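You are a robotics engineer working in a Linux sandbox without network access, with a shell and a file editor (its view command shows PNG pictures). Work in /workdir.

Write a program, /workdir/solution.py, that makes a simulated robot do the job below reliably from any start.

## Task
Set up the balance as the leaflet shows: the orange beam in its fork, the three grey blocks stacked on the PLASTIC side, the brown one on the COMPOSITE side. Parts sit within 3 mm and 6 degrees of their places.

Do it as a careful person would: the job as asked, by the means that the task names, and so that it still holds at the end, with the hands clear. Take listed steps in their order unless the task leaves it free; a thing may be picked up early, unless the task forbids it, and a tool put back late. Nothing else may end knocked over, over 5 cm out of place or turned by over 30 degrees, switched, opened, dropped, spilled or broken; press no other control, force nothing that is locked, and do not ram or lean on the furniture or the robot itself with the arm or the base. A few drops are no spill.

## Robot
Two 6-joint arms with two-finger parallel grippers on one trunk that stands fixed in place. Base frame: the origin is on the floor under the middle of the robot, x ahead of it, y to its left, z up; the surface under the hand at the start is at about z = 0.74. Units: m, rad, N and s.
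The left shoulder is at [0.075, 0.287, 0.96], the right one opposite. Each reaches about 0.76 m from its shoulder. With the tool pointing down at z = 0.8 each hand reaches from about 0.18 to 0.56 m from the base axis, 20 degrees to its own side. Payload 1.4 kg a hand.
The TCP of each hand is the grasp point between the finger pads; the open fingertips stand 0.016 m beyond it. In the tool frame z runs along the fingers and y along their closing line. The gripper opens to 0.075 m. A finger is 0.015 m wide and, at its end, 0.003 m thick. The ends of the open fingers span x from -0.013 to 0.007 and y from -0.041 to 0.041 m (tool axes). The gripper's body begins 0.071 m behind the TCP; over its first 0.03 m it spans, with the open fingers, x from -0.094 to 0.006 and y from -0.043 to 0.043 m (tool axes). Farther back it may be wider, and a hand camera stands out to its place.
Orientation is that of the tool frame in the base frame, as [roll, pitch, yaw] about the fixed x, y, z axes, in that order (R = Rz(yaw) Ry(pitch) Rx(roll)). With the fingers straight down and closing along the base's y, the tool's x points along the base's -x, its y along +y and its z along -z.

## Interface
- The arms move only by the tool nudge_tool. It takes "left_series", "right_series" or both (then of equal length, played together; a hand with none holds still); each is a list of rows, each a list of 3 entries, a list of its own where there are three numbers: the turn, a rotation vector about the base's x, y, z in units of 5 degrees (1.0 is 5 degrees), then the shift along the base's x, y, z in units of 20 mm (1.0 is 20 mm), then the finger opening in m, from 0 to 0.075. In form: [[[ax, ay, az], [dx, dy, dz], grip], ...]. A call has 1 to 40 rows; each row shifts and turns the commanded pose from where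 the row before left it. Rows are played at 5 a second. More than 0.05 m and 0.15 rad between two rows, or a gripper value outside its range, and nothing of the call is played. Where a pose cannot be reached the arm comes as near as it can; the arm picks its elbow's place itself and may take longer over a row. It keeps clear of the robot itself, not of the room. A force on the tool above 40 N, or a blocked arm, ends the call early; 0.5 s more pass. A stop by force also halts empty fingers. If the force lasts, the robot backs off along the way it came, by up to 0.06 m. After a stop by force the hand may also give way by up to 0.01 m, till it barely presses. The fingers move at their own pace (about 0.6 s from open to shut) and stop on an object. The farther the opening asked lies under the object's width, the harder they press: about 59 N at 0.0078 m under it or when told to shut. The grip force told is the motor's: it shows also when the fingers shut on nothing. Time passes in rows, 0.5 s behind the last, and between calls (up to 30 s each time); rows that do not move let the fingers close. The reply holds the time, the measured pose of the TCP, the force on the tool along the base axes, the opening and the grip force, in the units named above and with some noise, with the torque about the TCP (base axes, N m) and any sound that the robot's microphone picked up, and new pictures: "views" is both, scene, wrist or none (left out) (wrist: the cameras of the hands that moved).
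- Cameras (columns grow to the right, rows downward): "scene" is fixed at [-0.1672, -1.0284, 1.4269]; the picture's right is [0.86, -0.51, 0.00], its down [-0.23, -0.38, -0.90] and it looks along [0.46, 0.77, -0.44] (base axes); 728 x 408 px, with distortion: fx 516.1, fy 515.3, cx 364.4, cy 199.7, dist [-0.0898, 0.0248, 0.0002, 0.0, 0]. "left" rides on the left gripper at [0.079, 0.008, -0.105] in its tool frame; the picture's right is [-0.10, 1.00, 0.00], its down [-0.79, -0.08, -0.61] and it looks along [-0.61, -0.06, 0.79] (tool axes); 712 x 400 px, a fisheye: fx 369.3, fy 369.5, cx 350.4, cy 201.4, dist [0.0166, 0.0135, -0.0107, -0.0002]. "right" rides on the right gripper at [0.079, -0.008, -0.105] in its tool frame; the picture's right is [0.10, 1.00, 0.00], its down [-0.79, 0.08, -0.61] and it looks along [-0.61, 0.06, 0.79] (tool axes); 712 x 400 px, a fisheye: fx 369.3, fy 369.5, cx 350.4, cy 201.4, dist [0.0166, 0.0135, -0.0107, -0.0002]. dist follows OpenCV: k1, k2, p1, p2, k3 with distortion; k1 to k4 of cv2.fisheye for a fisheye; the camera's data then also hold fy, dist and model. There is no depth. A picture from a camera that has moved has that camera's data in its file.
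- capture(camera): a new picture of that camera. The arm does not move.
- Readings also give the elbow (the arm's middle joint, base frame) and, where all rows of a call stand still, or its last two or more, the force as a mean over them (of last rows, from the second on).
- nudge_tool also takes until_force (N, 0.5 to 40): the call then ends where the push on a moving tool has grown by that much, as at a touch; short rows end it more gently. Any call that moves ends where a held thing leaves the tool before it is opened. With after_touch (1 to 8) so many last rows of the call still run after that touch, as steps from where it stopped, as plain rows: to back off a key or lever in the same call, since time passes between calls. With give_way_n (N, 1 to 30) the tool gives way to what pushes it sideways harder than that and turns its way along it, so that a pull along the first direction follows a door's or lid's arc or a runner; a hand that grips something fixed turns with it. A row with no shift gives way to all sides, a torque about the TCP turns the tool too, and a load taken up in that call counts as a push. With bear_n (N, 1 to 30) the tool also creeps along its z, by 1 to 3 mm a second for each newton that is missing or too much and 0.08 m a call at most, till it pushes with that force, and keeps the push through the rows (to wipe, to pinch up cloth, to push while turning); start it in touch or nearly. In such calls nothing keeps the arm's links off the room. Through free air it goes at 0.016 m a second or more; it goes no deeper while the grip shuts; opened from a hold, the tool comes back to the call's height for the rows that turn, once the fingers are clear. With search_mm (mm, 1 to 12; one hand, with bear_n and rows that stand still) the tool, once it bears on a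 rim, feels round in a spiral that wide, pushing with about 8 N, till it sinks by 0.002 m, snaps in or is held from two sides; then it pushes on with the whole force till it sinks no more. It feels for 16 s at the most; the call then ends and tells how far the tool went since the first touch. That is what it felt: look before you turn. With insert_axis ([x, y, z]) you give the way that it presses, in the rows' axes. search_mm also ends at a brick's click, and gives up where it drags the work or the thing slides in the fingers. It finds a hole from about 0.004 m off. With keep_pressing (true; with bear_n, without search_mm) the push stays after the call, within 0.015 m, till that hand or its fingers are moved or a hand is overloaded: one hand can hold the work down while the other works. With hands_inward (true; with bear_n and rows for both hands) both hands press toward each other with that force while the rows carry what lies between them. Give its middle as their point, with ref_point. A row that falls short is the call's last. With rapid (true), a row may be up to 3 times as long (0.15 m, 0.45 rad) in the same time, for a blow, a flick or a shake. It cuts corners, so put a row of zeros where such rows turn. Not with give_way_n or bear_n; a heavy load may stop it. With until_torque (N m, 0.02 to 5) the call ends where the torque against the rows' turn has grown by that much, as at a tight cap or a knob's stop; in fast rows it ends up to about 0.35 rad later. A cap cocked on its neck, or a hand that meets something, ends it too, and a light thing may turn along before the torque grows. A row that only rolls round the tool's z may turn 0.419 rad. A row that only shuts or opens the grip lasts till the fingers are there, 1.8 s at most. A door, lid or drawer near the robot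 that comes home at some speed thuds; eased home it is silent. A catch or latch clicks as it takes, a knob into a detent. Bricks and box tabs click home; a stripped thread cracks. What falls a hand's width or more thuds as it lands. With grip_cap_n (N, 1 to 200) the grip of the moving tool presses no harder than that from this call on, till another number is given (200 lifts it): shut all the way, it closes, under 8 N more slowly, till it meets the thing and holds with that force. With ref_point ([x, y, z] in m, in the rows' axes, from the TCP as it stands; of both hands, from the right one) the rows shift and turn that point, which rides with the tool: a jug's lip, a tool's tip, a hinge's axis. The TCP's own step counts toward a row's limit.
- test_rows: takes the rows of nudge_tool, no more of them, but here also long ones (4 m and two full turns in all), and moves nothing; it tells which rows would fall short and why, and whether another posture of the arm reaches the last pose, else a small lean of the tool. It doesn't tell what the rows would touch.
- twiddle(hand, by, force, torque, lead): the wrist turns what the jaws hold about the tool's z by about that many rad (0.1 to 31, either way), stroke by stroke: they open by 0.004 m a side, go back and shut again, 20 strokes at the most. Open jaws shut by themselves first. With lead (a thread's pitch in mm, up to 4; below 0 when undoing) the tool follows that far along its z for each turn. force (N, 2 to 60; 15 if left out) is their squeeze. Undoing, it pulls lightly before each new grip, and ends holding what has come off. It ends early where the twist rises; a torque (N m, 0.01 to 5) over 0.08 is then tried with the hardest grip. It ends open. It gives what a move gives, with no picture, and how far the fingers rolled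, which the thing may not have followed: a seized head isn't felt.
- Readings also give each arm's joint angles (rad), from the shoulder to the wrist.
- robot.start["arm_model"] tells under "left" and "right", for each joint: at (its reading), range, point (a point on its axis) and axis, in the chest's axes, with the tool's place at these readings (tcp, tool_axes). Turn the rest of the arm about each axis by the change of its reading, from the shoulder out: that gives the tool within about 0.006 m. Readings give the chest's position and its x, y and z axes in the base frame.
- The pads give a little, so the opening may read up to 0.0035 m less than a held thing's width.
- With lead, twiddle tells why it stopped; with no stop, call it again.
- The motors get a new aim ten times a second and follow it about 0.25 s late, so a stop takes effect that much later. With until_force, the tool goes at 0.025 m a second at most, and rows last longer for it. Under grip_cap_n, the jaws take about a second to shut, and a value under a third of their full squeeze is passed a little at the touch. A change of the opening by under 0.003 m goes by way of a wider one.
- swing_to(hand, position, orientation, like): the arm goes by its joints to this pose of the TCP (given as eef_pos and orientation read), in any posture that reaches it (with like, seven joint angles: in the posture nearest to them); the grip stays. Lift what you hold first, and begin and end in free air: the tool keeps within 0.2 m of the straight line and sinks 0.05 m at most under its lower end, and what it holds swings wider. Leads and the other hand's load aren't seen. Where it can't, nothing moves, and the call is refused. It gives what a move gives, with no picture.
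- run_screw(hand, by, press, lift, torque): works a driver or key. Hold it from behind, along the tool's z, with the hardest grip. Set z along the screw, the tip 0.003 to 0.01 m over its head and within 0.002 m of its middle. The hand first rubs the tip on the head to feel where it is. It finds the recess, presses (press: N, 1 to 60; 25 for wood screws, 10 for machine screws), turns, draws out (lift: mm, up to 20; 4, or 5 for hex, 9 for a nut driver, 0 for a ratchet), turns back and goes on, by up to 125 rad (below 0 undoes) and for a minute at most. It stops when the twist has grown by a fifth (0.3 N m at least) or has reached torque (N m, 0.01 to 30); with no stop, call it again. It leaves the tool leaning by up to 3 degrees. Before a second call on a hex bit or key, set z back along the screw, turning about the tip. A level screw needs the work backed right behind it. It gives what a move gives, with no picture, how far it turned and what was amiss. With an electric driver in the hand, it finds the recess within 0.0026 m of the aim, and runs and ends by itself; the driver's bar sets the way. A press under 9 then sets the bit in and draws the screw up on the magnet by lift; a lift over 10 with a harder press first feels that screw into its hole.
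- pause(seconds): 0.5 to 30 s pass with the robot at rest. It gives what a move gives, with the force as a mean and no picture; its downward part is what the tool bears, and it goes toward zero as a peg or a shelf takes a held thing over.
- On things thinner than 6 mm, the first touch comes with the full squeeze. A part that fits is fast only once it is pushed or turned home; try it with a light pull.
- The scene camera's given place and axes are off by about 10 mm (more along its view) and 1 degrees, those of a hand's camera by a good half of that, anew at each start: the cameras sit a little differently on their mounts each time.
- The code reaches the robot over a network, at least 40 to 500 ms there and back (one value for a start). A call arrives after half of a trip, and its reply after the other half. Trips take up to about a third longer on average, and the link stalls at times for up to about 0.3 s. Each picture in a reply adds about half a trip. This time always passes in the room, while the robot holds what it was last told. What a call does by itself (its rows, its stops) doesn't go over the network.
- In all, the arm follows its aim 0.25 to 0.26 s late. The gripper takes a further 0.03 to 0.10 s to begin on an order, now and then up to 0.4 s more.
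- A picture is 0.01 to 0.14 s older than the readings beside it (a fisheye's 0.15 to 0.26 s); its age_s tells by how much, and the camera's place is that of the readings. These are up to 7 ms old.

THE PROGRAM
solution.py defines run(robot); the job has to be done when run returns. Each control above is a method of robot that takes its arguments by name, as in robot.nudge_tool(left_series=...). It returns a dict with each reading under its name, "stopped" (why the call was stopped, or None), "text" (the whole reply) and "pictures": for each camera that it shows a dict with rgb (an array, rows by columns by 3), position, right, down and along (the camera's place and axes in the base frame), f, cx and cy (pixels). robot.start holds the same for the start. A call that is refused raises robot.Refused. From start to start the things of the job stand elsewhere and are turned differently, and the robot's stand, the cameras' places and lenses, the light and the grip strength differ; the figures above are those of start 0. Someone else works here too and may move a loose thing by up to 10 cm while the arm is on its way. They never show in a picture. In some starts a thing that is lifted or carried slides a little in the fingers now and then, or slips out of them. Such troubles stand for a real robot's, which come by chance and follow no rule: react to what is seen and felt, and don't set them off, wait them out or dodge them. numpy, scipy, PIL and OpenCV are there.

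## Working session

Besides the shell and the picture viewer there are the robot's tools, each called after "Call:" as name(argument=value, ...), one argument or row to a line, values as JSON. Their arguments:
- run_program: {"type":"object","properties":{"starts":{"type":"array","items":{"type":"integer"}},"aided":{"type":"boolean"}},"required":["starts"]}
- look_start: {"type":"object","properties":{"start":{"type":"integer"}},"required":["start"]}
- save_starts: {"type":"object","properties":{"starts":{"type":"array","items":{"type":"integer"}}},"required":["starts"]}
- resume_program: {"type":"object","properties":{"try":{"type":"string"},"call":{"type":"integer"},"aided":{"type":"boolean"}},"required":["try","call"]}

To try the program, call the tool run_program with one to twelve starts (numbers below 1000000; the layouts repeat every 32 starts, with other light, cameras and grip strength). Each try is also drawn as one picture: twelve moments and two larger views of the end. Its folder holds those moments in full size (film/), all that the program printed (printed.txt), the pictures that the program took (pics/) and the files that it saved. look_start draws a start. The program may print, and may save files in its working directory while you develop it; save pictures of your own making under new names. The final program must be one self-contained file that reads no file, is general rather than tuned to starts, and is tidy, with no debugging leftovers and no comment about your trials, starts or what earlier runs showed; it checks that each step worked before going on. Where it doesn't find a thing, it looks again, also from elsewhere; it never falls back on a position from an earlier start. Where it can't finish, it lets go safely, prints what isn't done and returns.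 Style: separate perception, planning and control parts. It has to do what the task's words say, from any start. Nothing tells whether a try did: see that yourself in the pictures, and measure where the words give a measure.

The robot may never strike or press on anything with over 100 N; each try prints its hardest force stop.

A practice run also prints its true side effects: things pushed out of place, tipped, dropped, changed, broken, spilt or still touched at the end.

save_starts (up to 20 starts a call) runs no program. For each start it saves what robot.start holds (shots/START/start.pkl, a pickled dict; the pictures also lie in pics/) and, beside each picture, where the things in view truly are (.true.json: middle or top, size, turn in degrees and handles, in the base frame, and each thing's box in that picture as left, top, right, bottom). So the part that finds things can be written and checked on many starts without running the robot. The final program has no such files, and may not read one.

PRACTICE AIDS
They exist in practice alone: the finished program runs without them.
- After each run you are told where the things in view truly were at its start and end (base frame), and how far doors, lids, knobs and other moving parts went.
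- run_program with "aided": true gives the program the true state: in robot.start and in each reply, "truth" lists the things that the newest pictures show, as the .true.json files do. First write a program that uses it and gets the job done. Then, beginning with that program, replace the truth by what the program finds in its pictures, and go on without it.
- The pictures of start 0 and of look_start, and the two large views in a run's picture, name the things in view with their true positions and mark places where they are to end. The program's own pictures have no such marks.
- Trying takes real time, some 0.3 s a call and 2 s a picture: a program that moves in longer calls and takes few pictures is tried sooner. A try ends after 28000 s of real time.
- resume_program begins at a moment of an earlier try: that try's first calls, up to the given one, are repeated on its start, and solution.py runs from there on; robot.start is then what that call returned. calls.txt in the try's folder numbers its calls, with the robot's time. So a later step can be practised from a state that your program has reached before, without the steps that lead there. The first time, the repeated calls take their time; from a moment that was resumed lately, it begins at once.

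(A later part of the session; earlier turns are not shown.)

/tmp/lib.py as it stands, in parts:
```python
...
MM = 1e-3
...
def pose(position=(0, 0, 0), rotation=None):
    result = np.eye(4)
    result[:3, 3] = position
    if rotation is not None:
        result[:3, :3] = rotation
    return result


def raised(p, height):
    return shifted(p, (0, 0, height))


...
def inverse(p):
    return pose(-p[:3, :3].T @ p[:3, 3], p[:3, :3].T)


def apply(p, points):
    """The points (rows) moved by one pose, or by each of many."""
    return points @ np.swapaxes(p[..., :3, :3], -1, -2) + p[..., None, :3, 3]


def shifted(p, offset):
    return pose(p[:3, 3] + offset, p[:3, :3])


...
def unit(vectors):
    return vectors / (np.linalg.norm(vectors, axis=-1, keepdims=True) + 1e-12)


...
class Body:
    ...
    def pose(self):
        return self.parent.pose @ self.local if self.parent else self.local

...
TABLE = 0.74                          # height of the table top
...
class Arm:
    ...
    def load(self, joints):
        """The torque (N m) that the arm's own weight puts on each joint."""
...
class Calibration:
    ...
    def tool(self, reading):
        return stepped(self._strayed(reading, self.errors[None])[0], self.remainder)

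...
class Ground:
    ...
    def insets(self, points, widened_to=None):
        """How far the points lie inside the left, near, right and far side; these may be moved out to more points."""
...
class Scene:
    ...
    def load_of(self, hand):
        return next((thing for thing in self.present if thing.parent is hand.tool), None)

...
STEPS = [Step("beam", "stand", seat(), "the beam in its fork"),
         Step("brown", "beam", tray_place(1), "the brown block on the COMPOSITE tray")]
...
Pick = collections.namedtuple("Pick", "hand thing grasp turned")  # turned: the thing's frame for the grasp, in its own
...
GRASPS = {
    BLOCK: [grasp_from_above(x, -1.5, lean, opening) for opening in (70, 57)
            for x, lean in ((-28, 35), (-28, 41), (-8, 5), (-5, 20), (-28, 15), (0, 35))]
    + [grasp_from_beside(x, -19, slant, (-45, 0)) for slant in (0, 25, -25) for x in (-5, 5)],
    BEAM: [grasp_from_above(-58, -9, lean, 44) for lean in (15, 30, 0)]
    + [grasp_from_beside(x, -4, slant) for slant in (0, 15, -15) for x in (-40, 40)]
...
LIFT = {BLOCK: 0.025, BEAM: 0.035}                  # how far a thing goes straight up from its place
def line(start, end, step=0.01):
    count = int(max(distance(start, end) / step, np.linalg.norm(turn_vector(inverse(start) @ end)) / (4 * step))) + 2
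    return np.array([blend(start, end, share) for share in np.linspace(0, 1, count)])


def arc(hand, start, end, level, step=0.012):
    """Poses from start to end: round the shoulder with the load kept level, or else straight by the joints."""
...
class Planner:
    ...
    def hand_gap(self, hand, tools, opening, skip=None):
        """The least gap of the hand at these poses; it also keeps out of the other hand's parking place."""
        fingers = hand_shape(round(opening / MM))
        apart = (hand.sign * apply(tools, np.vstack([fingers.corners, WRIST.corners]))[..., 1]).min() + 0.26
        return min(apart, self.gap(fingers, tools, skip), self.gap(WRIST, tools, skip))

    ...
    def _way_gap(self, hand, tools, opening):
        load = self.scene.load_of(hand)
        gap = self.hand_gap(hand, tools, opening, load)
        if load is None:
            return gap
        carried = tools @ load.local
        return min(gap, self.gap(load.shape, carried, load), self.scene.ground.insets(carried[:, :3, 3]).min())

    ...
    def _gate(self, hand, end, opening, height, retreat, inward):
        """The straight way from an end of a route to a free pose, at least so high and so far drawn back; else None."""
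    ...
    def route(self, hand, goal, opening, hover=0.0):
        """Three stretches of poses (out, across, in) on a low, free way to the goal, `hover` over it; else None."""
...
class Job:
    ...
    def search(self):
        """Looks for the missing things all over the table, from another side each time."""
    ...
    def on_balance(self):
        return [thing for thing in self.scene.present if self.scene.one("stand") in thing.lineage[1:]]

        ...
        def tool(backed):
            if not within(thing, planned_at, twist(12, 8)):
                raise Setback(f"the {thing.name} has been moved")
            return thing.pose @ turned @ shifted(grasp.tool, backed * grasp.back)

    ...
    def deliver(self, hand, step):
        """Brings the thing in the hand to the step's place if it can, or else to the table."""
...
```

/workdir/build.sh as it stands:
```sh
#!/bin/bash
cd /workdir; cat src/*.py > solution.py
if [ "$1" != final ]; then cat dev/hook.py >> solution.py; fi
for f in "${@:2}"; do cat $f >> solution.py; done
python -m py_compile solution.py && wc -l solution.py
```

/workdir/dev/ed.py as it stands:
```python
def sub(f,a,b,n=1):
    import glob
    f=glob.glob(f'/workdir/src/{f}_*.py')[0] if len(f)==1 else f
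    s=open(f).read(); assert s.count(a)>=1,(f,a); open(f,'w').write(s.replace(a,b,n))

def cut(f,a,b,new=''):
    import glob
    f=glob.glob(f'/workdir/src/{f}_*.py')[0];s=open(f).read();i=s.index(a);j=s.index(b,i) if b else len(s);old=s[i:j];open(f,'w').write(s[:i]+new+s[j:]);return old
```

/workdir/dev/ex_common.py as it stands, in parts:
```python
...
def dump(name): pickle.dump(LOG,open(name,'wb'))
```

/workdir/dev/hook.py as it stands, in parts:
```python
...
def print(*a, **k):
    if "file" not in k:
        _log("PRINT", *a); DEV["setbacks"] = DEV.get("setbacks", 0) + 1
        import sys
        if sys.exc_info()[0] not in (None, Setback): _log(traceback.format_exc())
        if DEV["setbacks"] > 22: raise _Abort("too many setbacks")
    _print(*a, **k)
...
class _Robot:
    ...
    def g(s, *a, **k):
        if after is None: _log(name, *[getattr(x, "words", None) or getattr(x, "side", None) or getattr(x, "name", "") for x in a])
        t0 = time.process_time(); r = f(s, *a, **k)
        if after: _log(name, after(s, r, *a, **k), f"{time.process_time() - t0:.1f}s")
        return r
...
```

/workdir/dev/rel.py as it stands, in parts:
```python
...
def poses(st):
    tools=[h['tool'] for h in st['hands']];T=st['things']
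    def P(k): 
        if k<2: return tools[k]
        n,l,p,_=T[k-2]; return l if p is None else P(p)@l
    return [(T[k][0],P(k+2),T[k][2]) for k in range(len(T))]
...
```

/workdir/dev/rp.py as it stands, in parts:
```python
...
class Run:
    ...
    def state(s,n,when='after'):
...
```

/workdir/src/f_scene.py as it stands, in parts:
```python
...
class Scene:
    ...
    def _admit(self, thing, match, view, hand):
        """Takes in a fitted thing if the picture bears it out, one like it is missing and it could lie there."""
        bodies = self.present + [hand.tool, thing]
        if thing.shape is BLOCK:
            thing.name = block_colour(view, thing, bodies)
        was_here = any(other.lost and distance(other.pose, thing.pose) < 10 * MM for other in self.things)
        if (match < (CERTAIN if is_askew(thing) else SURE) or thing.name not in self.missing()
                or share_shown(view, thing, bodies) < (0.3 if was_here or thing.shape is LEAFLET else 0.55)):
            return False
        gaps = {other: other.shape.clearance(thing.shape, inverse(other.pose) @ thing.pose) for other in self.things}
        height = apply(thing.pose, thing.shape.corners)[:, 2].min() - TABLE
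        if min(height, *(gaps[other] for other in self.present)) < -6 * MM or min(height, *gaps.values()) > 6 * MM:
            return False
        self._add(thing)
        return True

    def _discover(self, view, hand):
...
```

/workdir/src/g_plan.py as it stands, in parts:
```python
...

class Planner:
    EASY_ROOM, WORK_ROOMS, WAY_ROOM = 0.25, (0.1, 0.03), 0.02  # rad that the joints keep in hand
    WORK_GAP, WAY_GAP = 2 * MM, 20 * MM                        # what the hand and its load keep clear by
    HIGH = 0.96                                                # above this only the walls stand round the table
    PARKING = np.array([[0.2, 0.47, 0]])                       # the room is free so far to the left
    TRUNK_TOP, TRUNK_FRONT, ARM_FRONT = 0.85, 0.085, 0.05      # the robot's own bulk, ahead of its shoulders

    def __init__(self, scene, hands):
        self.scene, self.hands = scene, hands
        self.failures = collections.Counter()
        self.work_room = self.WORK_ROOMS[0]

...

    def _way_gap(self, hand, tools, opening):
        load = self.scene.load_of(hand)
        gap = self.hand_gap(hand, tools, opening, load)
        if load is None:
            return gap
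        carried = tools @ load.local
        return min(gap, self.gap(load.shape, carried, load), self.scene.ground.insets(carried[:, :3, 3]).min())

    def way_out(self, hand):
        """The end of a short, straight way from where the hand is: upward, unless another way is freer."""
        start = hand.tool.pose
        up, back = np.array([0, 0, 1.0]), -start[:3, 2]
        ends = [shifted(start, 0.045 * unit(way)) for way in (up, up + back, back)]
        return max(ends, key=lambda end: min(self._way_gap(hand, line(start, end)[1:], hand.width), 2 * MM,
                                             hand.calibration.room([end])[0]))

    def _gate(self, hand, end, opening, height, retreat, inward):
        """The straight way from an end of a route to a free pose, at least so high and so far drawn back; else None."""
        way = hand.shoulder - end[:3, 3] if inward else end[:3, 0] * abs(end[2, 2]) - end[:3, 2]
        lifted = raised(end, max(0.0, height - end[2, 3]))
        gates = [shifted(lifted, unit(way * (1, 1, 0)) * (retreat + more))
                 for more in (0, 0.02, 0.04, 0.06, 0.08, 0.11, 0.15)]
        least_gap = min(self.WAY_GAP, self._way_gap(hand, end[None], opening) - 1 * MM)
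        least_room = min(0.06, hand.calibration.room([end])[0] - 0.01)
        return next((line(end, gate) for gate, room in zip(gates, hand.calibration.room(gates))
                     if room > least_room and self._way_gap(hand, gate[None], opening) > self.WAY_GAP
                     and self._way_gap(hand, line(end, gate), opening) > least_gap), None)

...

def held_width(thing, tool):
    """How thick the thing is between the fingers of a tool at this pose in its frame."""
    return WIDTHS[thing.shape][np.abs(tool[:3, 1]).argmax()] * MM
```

```bash
cd /workdir/dev; cat > rt.py <<'E'
from rp import *
import re
class Got(BaseException): pass
def events(pat):
    for d in sorted(glob.glob('/workdir/runs/'+pat)):
        name=d.split('/')[-1]; R=Run(name); gi=None; prev=None
        for l in open(d+'/log.txt'):
            w=l.split()
            if len(w)<3: continue
            if w[2]=='choose_pick' and w[3]!='None': gi=int(re.search(r'grasp (\d+)',l).group(1))
            if w[2]=='deliver' and int(w[0]) in R.by and gi is not None:
                yield R,name,int(w[0]),gi,next(s for s in STEPS if s.words in l); gi=None
def prep(R,n,gi,step):
    sc,h=R.state(n); job=R.job; t=sc.load_of(h)
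    if t is None: return None
    job.pick=Pick(h,t,GRASPS[t.shape][gi],np.eye(4)); job.placed=job.on_balance()
    def travel(hand,goal,opening=None,hover=None): raise Got(goal)
    job.travel=travel
    try: job.deliver(h,step)
    except Got as g: return job,h,t,g.args[0]
    except Setback: return None
def stats(job,h,t,goal):
    t0=time.process_time(); r=job.planner.route(h,goal,h.width,0.015); dt=time.process_time()-t0
    if r is None: return None
    path=np.vstack([r[0],r[1],line(r[1][-1],goal)])@t.local
    hh=(apply(path,t.shape.corners)[...,2].min(1)-TABLE)*1e3; ins=job.scene.ground.insets(path[:,:3,3]).min(1)*1e3
    k=np.argmax(0.6*hh-ins)
    return (0.6*hh-ins)[k],hh[k],ins[k],hh.max(),np.linalg.norm(np.diff(path[:,:3,3],axis=0),axis=1).sum()*1e3,dt
if __name__=='__main__':
    cache='/tmp/rt_goals.pkl'; C=pickle.load(open(cache,'rb')) if os.path.exists(cache) else {}
    out={}
    for R,name,n,gi,step in events(sys.argv[1]):
        if (name,n) in C:
            if C[name,n] is None: continue
            sc,h=R.state(n); p=(R.job,h,sc.load_of(h),C[name,n])
        else:
            p=prep(R,n,gi,step); C[name,n]=p and p[3]
            if p is None: continue
        out[name,n,p[2].name,p[1].side[0],gi]=stats(*p)
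    pickle.dump(C,open(cache,'wb')); pickle.dump(out,open(sys.argv[2],'wb'))
    A=np.array([v for v in out.values() if v]); print(len(out),'none',sum(v is None for v in out.values()),'risk>-20,0,20,40:',[(A[:,0]>x).sum() for x in(-20,0,20,40)],'len',A[:,4].mean(),'maxh',A[:,3].mean(),'time',A[:,5].mean(),A[:,5].max())
E
export OMP_NUM_THREADS=1; time python rt.py '02[012]*' /tmp/old.pkl; python - <<'E'
import pickle,numpy as np
o=pickle.load(open('/tmp/old.pkl','rb'))
for k,v in o.items():
    if v is None or v[0]>0: print(k,v and np.round(v,1))
E
```

```text
251 none 0 risk>-20,0,20,40: [np.int64(58), np.int64(25), np.int64(10), np.int64(1)] len 360.48081036498144 maxh 95.98408078553867 time 0.7601692714820711 3.5966907039999967
('020_start43', 116, 'grey', 'l', 0) [ 30.5 103.   31.4 103.  456.7   1.2]
('020_start47', 157, 'grey', 'l', 0) [ 12.4 144.7  74.4 144.8 603.6   1.5]
('020_start48', 129, 'grey', 'l', 0) [  3.3 144.2  83.2 144.2 563.8   1.5]
('020_start54', 156, 'grey', 'r', 1) [  3.7 143.8  82.6 144.  564.2   1.5]
('020_start60', 147, 'grey', 'r', 1) [  7.6 143.   78.2 143.1 851.1   1.4]
('021_start32', 160, 'grey', 'l', 0) [  8.5 145.4  78.7 145.5 679.2   1.8]
('021_start35', 87, 'grey', 'r', 0) [ 27.2 145.2  59.9 145.3 521.4   1.2]
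('021_start35', 146, 'grey', 'l', 9) [ 31.7 140.5  52.6 140.5 321.9   1.1]
('021_start36', 166, 'grey', 'r', 0) [ 12.2 144.4  74.5 144.7 756.4   1.3]
('021_start40', 28, 'beam', 'l', 0) [ 17.7 152.5  73.9 152.7 439.8   1.8]
('021_start40', 168, 'grey', 'l', 0) [ 26.9 143.1  59.  143.1 610.4   1.7]
('021_start41', 136, 'grey', 'l', 0) [ 18.7 143.7  67.5 143.8 495.1   1.6]
('021_start41', 184, 'grey', 'l', 1) [ 23.4 144.3  63.1 144.3 617.2   1.8]
('021_start63', 130, 'grey', 'r', 1) [ 14.4 144.8  72.5 144.9 534.8   1.9]
('021_start63', 154, 'grey', 'r', 1) [  3.9 193.3 112.1 193.4 931.1   2.6]
('022_start76', 134, 'grey', 'l', 0) [ 36.  141.8  49.1 141.9 555.5   1.5]
('022_start76', 188, 'grey', 'l', 0) [ 28.1 146.5  59.8 146.5 685.6   1.6]
('022_start78', 181, 'grey', 'r', 1) [ 12.6 143.6  73.6 143.6 602.9   1.5]
('022_start78', 199, 'grey', 'r', 1) [ 21.4 143.9  64.9 143.9 625.4   1.5]
('022_start80', 131, 'grey', 'l', 0) [ 14.8 144.2  71.7 144.2 496.5   1.2]
('022_start80', 154, 'grey', 'l', 0) [  3.9 143.3  82.  143.4 543.2   1.3]
('022_start82', 151, 'grey', 'l', 0) [ 44.6 142.2  40.8 142.2 474.5   1.5]
('022_start83', 179, 'grey', 'l', 0) [ 20.8 146.6  67.2 146.6 513.2   1.4]
('022_start84', 35, 'beam', 'l', 3) [  1.6 154.2  90.9 154.6 570.3   1.8]
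('022_start87', 385, 'grey', 'l', 0) [ 16.5 143.3  69.5 143.3 619.3   1.6]
real	4m27.004s
user	4m21.459s
sys	0m5.279s
```

```bash
cd /workdir; python - <<'E'
import sys; sys.path.insert(0,'/workdir/dev')
from ed import *
cut('g','    def _way_gap(self','    def way_out','''    def _way_gap(self, hand, tools, opening, bounce=0.0):
        """The least gap of the hand and its load; to the table's edge, less how far the load may bounce if it falls."""
        load = self.scene.load_of(hand)
        if load is None:
            return self.hand_gap(hand, tools, opening)
        carried = tools @ load.local
        falls = np.maximum(apply(carried, load.shape.corners)[..., 2].min(1) - TABLE - LIFT[load.shape], 0)
        inset = (self.scene.ground.insets(carried[:, :3, 3]).min(1) - bounce * falls).min()
        if inset < 0:
            return inset
        return min(inset, self.hand_gap(hand, tools, opening, load), self.gap(load.shape, carried, load))

''')
cut('g','    def _gate(self','def held_width','''    def _gate(self, hand, end, opening, bounce, height, retreat, inward):
        """The straight way from an end of a route to a free pose, at least so high and so far drawn back; else None."""
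        def gap(tools):
            return self._way_gap(hand, tools, opening, bounce)

        way = hand.shoulder - end[:3, 3] if inward else end[:3, 0] * abs(end[2, 2]) - end[:3, 2]
        lifted = raised(end, max(0.0, height - end[2, 3]))
        gates = [shifted(lifted, unit(way * (1, 1, 0)) * (retreat + np.copysign(more, retreat)))
                 for more in (0, 0.02, 0.04, 0.06, 0.08, 0.11, 0.15)]
        least_gap = min(self.WAY_GAP, gap(end[None]) - 1 * MM)
        least_room = min(0.06, hand.calibration.room([end])[0] - 0.01)
        return next((line(end, gate) for gate, room in zip(gates, hand.calibration.room(gates))
                     if room > least_room and gap(gate[None]) > self.WAY_GAP and gap(line(end, gate)) > least_gap), None)

    def route(self, hand, goal, opening, hover=0.0):
        """Three stretches of poses (out, across, in) on a low, free way to the goal, `hover` over it; else None.
        The higher a load goes, the farther it is kept from the table's edge, as far as there is a choice."""
        ends = np.array([hand.tool.pose, goal])
        gate = functools.cache(lambda k, *where: self._gate(hand, ends[k], opening, *where))
        room = min(self.WAY_ROOM, hand.calibration.room(ends).min() - 0.01)
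        loaded = self.scene.load_of(hand) is not None
        retreats = [(retreat, retreat) for retreat in (0, 0.04, 0.1, 0.18)] + RET * loaded
        ways = itertools.product((0, 0.015, 0.03, 0.05, 0.08, 0.12, 0.17, 0.22), retreats, (False, True), (False, True))
        ways = sorted(ways, key=lambda way: way[0] + 0.7 * max(np.abs(way[1])) + 0.08 * way[3])
        for bounce, (rise, retreat, inward, by_joints) in itertools.product(BOUNCES if loaded else [0], ways):
            height = ends[:, 2, 3].min() + rise
            first = gate(0, bounce, max(height, ends[0, 2, 3]), retreat[0], inward)
            last = first is not None and gate(1, bounce, max(height, ends[1, 2, 3] + hover), retreat[1], inward)
            if first is not None and last is not None:
                across = arc(hand, first[-1], last[-1], not by_joints)
                if (hand.calibration.room(np.vstack([first, across, last])).min() > room
                        and self._way_gap(hand, across, opening, bounce) > self.WAY_GAP):
                    return first, across, last[::-1]
        return None


RET = [(0, 0.04), (0, 0.07), (0, 0.1), (0.04, 0), (0.1, 0), (-0.03, 0), (-0.06, 0)]
BOUNCES = (0.6, 0.3, 0)


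''')
E
cd dev; cat > rt2.py <<'E'
from rt import *
old=pickle.load(open('/tmp/old.pkl','rb')); C=pickle.load(open('/tmp/rt_goals.pkl','rb')); Rs={}
lo,hi=float(sys.argv[1]),float(sys.argv[2]); A=[]
for k,v in old.items():
    if lo<v[0]<=hi:
        R=Rs.setdefault(k[0],None) or Run(k[0]); Rs[k[0]]=R; sc,h=R.state(k[1]); w=stats(R.job,h,sc.load_of(h),C[k[:2]]); A.append((v,w))
        if len(sys.argv)>3: print(k,np.round(v)[:5],w and np.round(w,1),flush=True)
A=np.array(A); print(np.round(A.mean(0),1),np.round(A.max(0),1))
E
export OMP_NUM_THREADS=1; time python rt2.py 0 99 v
```

```text
('020_start43', 116, 'grey', 'l', 0) [ 30. 103.  31. 103. 457.] [-39.3  53.   71.1  96.8 399.2   1.3]
('020_start47', 157, 'grey', 'l', 0) [ 12. 145.  74. 145. 604.] [ 12.4 144.7  74.4 144.8 603.6   6.7]
('020_start48', 129, 'grey', 'l', 0) [  3. 144.  83. 144. 564.] [  3.3 144.2  83.2 144.2 563.8   5. ]
('020_start54', 156, 'grey', 'r', 1) [  4. 144.  83. 144. 564.] [-13.4 143.8  99.7 144.  534.3   2.8]
('020_start60', 147, 'grey', 'r', 1) [  8. 143.  78. 143. 851.] [ -5.3 143.   91.1 143.1 841.7   2.4]
('021_start32', 160, 'grey', 'l', 0) [  9. 145.  79. 145. 679.] [  8.5 145.4  78.7 145.5 679.2   7.9]
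('021_start35', 87, 'grey', 'r', 0) [ 27. 145.  60. 145. 521.] [ -9.4 145.2  96.5 145.3 480.6   1.6]
('021_start35', 146, 'grey', 'l', 9) [ 32. 140.  53. 140. 322.] [-38.8 117.1 109.1 117.1 223.6   1. ]
('021_start36', 166, 'grey', 'r', 0) [ 12. 144.  74. 145. 756.] [-17.3 144.4 104.  144.7 741.1   2. ]
('021_start40', 28, 'beam', 'l', 0) [ 18. 153.  74. 153. 440.] [-45.3  47.5  73.9  76.  290.9   2. ]
('021_start40', 168, 'grey', 'l', 0) [ 27. 143.  59. 143. 610.] [ -5.7 143.1  91.6 143.1 566.8   4. ]
('021_start41', 136, 'grey', 'l', 0) [ 19. 144.  67. 144. 495.] [-35.3  53.7  67.5  96.7 405.9   1.7]
('021_start41', 184, 'grey', 'l', 1) [ 23. 144.  63. 144. 617.] [ -7.3 144.3  93.9 144.3 580.3   4. ]
('021_start63', 130, 'grey', 'r', 1) [ 14. 145.  73. 145. 535.] [ -8.1 144.8  95.  144.9 477.5   3.9]
('021_start63', 154, 'grey', 'r', 1) [  4. 193. 112. 193. 931.] [-16.1 193.3 132.1 193.4 909.3   5.2]
('022_start76', 134, 'grey', 'l', 0) [ 36. 142.  49. 142. 556.] [-18.   51.8  49.1  96.5 478.2   2.1]
('022_start76', 188, 'grey', 'l', 0) [ 28. 146.  60. 146. 686.] [ 28.1 146.5  59.8 146.5 685.6   6.4]
('022_start78', 181, 'grey', 'r', 1) [ 13. 144.  74. 144. 603.] [ -7.  143.6  93.2 143.6 573.6   3.2]
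('022_start78', 199, 'grey', 'r', 1) [ 21. 144.  65. 144. 625.] [-12.9 143.9  99.2 143.9 580.7   2.5]
('022_start80', 131, 'grey', 'l', 0) [ 15. 144.  72. 144. 496.] [-27.2  74.2  71.7  96.5 435.8   1.7]
('022_start80', 154, 'grey', 'l', 0) [  4. 143.  82. 143. 543.] [  3.9 143.3  82.  143.4 543.2   6.2]
('022_start82', 151, 'grey', 'l', 0) [ 45. 142.  41. 142. 475.] [ -9.8  72.2  53.2  97.  419.9   1.5]
('022_start83', 179, 'grey', 'l', 0) [ 21. 147.  67. 147. 513.] [ 20.8 146.6  67.2 146.6 513.2   5.4]
('022_start84', 35, 'beam', 'l', 3) [  2. 154.  91. 155. 570.] [-17.8 154.2 110.3 154.6 567.    3.7]
('022_start87', 385, 'grey', 'l', 0) [ 16. 143.  70. 143. 619.] [ 16.5 143.3  69.5 143.3 619.3   6.8]
[[ 17.7 145.   69.3 145.1 585.3   1.6]
 [ -9.6 125.1  84.7 133.4 548.6   3.6]] [[ 44.6 193.3 112.1 193.4 931.1   2.6]
 [ 28.1 193.3 132.1 193.4 909.3   7.9]]
real	1m33.518s
user	1m33.155s
sys	0m0.316s
```

```bash
cd /workdir; cp bak/src_10/g_plan.py src/g_plan.py; python - <<'E'
import sys; sys.path.insert(0,'/workdir/dev')
from ed import *
sub('g','''        gates = [shifted(lifted, unit(way * (1, 1, 0)) * (retreat + more))
''','''        gates = [shifted(lifted, unit(way * (1, 1, 0)) * (retreat + np.copysign(more, retreat)))
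''')
cut('g','    def route(self','def held_width','''    def _exposure(self, hand, tools):
        """How far over the table's edge the load might bounce, were it to fall at the worst of these poses."""
        load = self.scene.load_of(hand)
        if load is None:
            return 0.0
        carried = tools @ load.local
        falls = apply(carried, load.shape.corners)[..., 2].min(1) - TABLE
        return max(0.0, (self.BOUNCE * falls - self.scene.ground.insets(carried[:, :3, 3]).min(1)).max())

    def route(self, hand, goal, opening, hover=0.0):
        """Three stretches of poses (out, across, in) on a low, free way to the goal, `hover` over it; else None."""
        ends = np.array([hand.tool.pose, goal])
        gate = functools.cache(lambda k, *where: self._gate(hand, ends[k], opening, *where))
        room = min(self.WAY_ROOM, hand.calibration.room(ends).min() - 0.01)
        best, to_beat, unavoidable = None, np.inf, self._exposure(hand, ends)
        for rise, retreats, inward, manner in WAYS_LOADED if self.scene.load_of(hand) else WAYS:
            height = ends[:, 2, 3].min() + rise
            first = gate(0, max(height, ends[0, 2, 3]), retreats[0], inward)
            if first is None or self._exposure(hand, first) > to_beat:
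                continue
            last = gate(1, max(height, ends[1, 2, 3] + hover), retreats[1], inward)
            if last is None:
                continue
            across = line(first[-1], last[-1]) if manner == "straight" else arc(hand, first[-1], last[-1], manner == "round")
            whole = np.vstack([first, across, last])
            if (self._exposure(hand, whole) <= to_beat and hand.calibration.room(whole).min() > room
                    and self._way_gap(hand, across, opening) > self.WAY_GAP):
                best, to_beat = (first, across, last[::-1]), self._exposure(hand, whole) - 8 * MM
                if to_beat < unavoidable:
                    break
        return best


''')
sub('g','''class Planner:
''','''def ways(retreats, manners):
    """The kinds of route, the shortest first: how high, how far drawn back at each end, whither, and how across."""
    kinds = itertools.product((0, 0.015, 0.03, 0.05, 0.08, 0.12, 0.17, 0.22), retreats, (False, True), manners)
    return sorted(kinds, key=lambda way: way[0] + 0.7 * np.abs(way[1]).max() + 0.08 * (way[3] == "by joints"))


RETREATS = [(0, 0), (0.04, 0.04), (0.1, 0.1), (0.18, 0.18)]
WAYS = ways(RETREATS, ("round", "by joints"))
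WAYS_LOADED = ways(RETREATS + [(0, 0.04), (0, 0.07), (0, 0.1), (0.04, 0), (0.1, 0), (-0.03, 0), (-0.06, 0)],
                   ("round", "straight", "by joints"))


class Planner:
''')
sub('g','''    HIGH = 0.96 ''','''    BOUNCE = 0.7                                               # how far a thing may go astray, for each m it falls
    HIGH = 0.96 ''')
E
cd dev; export OMP_NUM_THREADS=1; time python rt2.py 0 99 v
```

```text
('020_start43', 116, 'grey', 'l', 0) [ 30. 103.  31. 103. 457.] [-57.3  23.   71.1  96.8 363.    0.2]
('020_start47', 157, 'grey', 'l', 0) [ 12. 145.  74. 145. 604.] [-39.3 117.1 109.6 117.1 536.3   2.9]
('020_start48', 129, 'grey', 'l', 0) [  3. 144.  83. 144. 564.] [-50.7  54.2  83.2  96.5 467.6   0.8]
('020_start54', 156, 'grey', 'r', 1) [  4. 144.  83. 144. 564.] [-36.4  38.8  59.7 116.6 530.9   1. ]
('020_start60', 147, 'grey', 'r', 1) [  8. 143.  78. 143. 851.] [-49.3 117.  119.5 117.  782.4   2. ]
('021_start32', 160, 'grey', 'l', 0) [  9. 145.  79. 145. 679.] [-50.7 117.1 120.9 117.1 598.8   1.7]
('021_start35', 87, 'grey', 'r', 0) [ 27. 145.  60. 145. 521.] [-14.8  75.2  59.9  76.9 410.3   0.7]
('021_start35', 146, 'grey', 'l', 9) [ 32. 140.  53. 140. 322.] [-38.8 117.1 109.1 117.1 223.6   1.6]
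('021_start36', 166, 'grey', 'r', 0) [ 12. 144.  74. 145. 756.] [-29.8  74.4  74.5 116.5 660.8   0.8]
('021_start40', 28, 'beam', 'l', 0) [ 18. 153.  74. 153. 440.] [-45.3  47.5  73.9  76.  290.9   3.2]
('021_start40', 168, 'grey', 'l', 0) [ 27. 143.  59. 143. 610.] [-41.7  23.1  55.5 116.7 537.7   2.7]
('021_start41', 136, 'grey', 'l', 0) [ 19. 144.  67. 144. 495.] [-53.3  23.7  67.5  96.7 369.    0.1]
('021_start41', 184, 'grey', 'l', 1) [ 23. 144.  63. 144. 617.] [-45.3  24.3  59.9 117.1 538.5   1.7]
('021_start63', 130, 'grey', 'r', 1) [ 14. 145.  73. 145. 535.] [-44.8  24.8  59.7  96.9 483.5   0.5]
('021_start63', 154, 'grey', 'r', 1) [  4. 193. 112. 193. 931.] [-26.1 143.3 112.1 143.4 787.1   5.3]
('022_start76', 134, 'grey', 'l', 0) [ 36. 142.  49. 142. 556.] [-36.   21.8  49.1  96.5 429.6   0.1]
('022_start76', 188, 'grey', 'l', 0) [ 28. 146.  60. 146. 686.] [-28.8  41.5  53.7  96.6 553.3   1. ]
('022_start78', 181, 'grey', 'r', 1) [ 13. 144.  74. 144. 603.] [-33.3  23.6  47.5  97.6 542.2   0.5]
('022_start78', 199, 'grey', 'r', 1) [ 21. 144.  65. 144. 625.] [-32.6  53.9  64.9  96.9 509.3   0.7]
('022_start80', 131, 'grey', 'l', 0) [ 15. 144.  72. 144. 496.] [-27.2  74.2  71.7  96.5 414.7   0.6]
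('022_start80', 154, 'grey', 'l', 0) [  4. 143.  82. 143. 543.] [-50.1  53.3  82.  116.4 471.6   0.8]
('022_start82', 151, 'grey', 'l', 0) [ 45. 142.  41. 142. 475.] [-57.9  22.2  71.2  97.  351.4   0.1]
('022_start83', 179, 'grey', 'l', 0) [ 21. 147.  67. 147. 513.] [-37.8  26.6  53.8 116.4 439.9   0.5]
('022_start84', 35, 'beam', 'l', 3) [  2. 154.  91. 155. 570.] [-38.4 154.2 130.9 154.6 586.1   6.2]
('022_start87', 385, 'grey', 'l', 0) [ 16. 143.  70. 143. 619.] [-36.4  38.3  59.4 117.1 541.6   1. ]
[[ 17.7 145.   69.3 145.1 585.3   1.6]
 [-40.1  61.2  76.8 108.2 496.8   1.5]] [[ 44.6 193.3 112.1 193.4 931.1   2.6]
 [-14.8 154.2 130.9 154.6 787.1   6.2]]
real	0m39.352s
user	0m38.982s
sys	0m0.352s
```

```bash
cd /workdir; python - <<'E'
import sys; sys.path.insert(0,'/workdir/dev')
from ed import *
cut('g','def ways(','class Planner:','''def ways(rises, retreats, manners):
    """The kinds of route, the shortest first: how high, how far drawn back at each end, whither, and how across."""
    kinds = itertools.product(rises, retreats, (False, True), manners)
    return sorted(kinds, key=lambda way: way[0] + 0.7 * np.abs(way[1]).max() + 0.08 * (way[3] == "by joints"))


RISES, RETREATS = [0.015, 0.03, 0.05, 0.08, 0.12, 0.17, 0.22], [(0, 0), (0.04, 0.04), (0.1, 0.1), (0.18, 0.18)]
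WAYS = ways([0] + RISES, RETREATS, ("round", "by joints"))
WAYS_LOADED = ways(RISES, RETREATS + [(0, 0.04), (0, 0.07), (0, 0.1), (0.04, 0), (0.1, 0), (-0.03, 0), (-0.06, 0)],
                   ("round", "straight", "by joints"))


''')
sub('g','''            across = line(first[-1], last[-1]) if manner == "straight" else arc(hand, first[-1], last[-1], manner == "round")
''','''            gates = first[-1], last[-1]
            across = line(*gates) if manner == "straight" else arc(hand, *gates, level=manner == "round")
''')
sub('f','''        if min(height, *(gaps[other] for other in self.present)) < -6 * MM or min(height, *gaps.values()) > 6 * MM:
            return False
''','''        if min(height, *(gaps[other] for other in self.present)) < -6 * MM or min(height, *gaps.values()) > 6 * MM:
            return False
        if any(other.shape.gap(apply(inverse(other.pose), thing.pose[None, :3, 3]))[0] < 0 for other in self.present):
            return False
''')
E
cd dev; export OMP_NUM_THREADS=1; (python rt2.py -45 0 v > /tmp/r1.txt &  python rt2.py -200 -45 v > /tmp/r2.txt; wait); tail -n 4 /tmp/r1.txt /tmp/r2.txt; grep -h None /tmp/r[12].txt; cat /tmp/r[12].txt | awk '{t=$NF; gsub(/\]/,"",t); if (t+0>3.5 && $1 ~ /^\(/) print}' | head -20
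```

```text
==> /tmp/r1.txt <==
('022_start92', 153, 'grey', 'r', 1) [-26. 144. 113. 144. 850.] [-39.2 117.  109.4 117.  781.5   2.4]
[[-26.4  61.4  63.2  96.5 372.5   0.7]
 [-36.3  60.2  72.4  92.7 355.4   0.9]] [[ -0.6 191.  154.1 191.6 849.8   3.6]
 [ -3.2 155.2 189.  155.4 781.5   5.7]]

==> /tmp/r2.txt <==
('022_start92', 72, 'brown', 'r', 0) [-73.  23.  87.  70. 371.] [-87.9  69.9 129.8  69.9 366.6   0.1]
[[-75.1  75.9 120.6  86.6 310.7   0.7]
 [-74.6  76.6 120.5  86.  312.7   1.5]] [[-46.1 155.7 200.  156.2 646.9   2.9]
 [-22.5 155.7 200.  156.2 646.9   7.9]]
('020_start48', 28, 'beam', 'l', 12) [-33. 153. 125. 154. 572.] [-33.1 153.3 125.1 153.7 572.    4.5]
('020_start57', 29, 'beam', 'l', 4) [-15. 155. 108. 155. 604.] [-15.2 155.2 108.3 155.4 603.6   5.1]
('021_start37', 29, 'beam', 'l', 1) [-37. 154. 129. 154. 631.] [-96.8 153.7 189.  154.4 579.8   5.7]
('021_start37', 146, 'grey', 'r', 0) [-44. 143. 130. 143. 769.] [-32.  143.1 117.8 143.2 747.5   4.1]
('022_start87', 29, 'beam', 'l', 6) [-32. 153. 124. 153. 618.] [-32.3 152.8 123.9 153.1 617.5   5.6]
('020_start43', 32, 'beam', 'l', 1) [-81. 154. 173. 154. 558.] [-80.9 153.9 173.2 153.9 558.    5.1]
('020_start49', 28, 'beam', 'l', 12) [-70. 153. 162. 153. 511.] [-70.  152.9 161.7 152.9 510.9   3.8]
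('020_start51', 28, 'beam', 'l', 4) [-75. 155. 168. 155. 590.] [-75.  154.7 167.8 155.2 589.5   5.8]
('020_start53', 49, 'beam', 'l', 12) [-77. 153. 169. 153. 489.] [-76.6 153.3 168.6 153.4 489.2   5.7]
('020_start54', 28, 'beam', 'l', 9) [-84. 151. 174. 151. 485.] [-83.8 150.5 174.1 150.5 485.2   4.3]
('020_start58', 28, 'beam', 'l', 4) [-91. 154. 184. 154. 523.] [-91.2 154.2 183.7 154.3 523.1   4.7]
('020_start59', 36, 'beam', 'l', 1) [-60. 152. 151. 152. 502.] [-60.3 151.9 151.4 151.9 502.3   4.1]
('020_start59', 155, 'grey', 'l', 1) [-97. 145. 185. 146. 567.] [-97.4 145.4 184.6 146.2 567.3   4.2]
('020_start60', 36, 'beam', 'l', 9) [-68. 152. 159. 153. 466.] [-67.6 152.3 159.  152.6 465.6   5.1]
('021_start32', 28, 'beam', 'l', 0) [-81. 150. 171. 150. 512.] [-81.2 149.6 171.  149.6 512.1   4.4]
('021_start33', 28, 'beam', 'l', 4) [-61. 155. 154. 155. 550.] [-61.1 154.5 153.8 154.9 549.9   5.3]
('021_start34', 32, 'beam', 'l', 4) [-48. 154. 140. 155. 604.] [-47.8 154.5 140.5 154.9 603.8   5.4]
('021_start35', 36, 'beam', 'l', 1) [-64. 150. 155. 150. 505.] [-64.5 150.2 154.5 150.4 505.1   4.1]
('021_start35', 121, 'grey', 'r', 0) [-70. 141. 154. 142. 633.] [-69.7 141.3 154.5 142.2 632.9   4.1]
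('021_start36', 52, 'beam', 'l', 12) [-76. 153. 167. 153. 604.] [-75.6 153.1 167.4 153.3 604.4   4.9]
```

```bash
cd /workdir; awk 'length>120{print FILENAME":"FNR":"$0}' src/*.py; ./build.sh dev; cp -r src bak/src_11
```

```text
2010 solution.py
```

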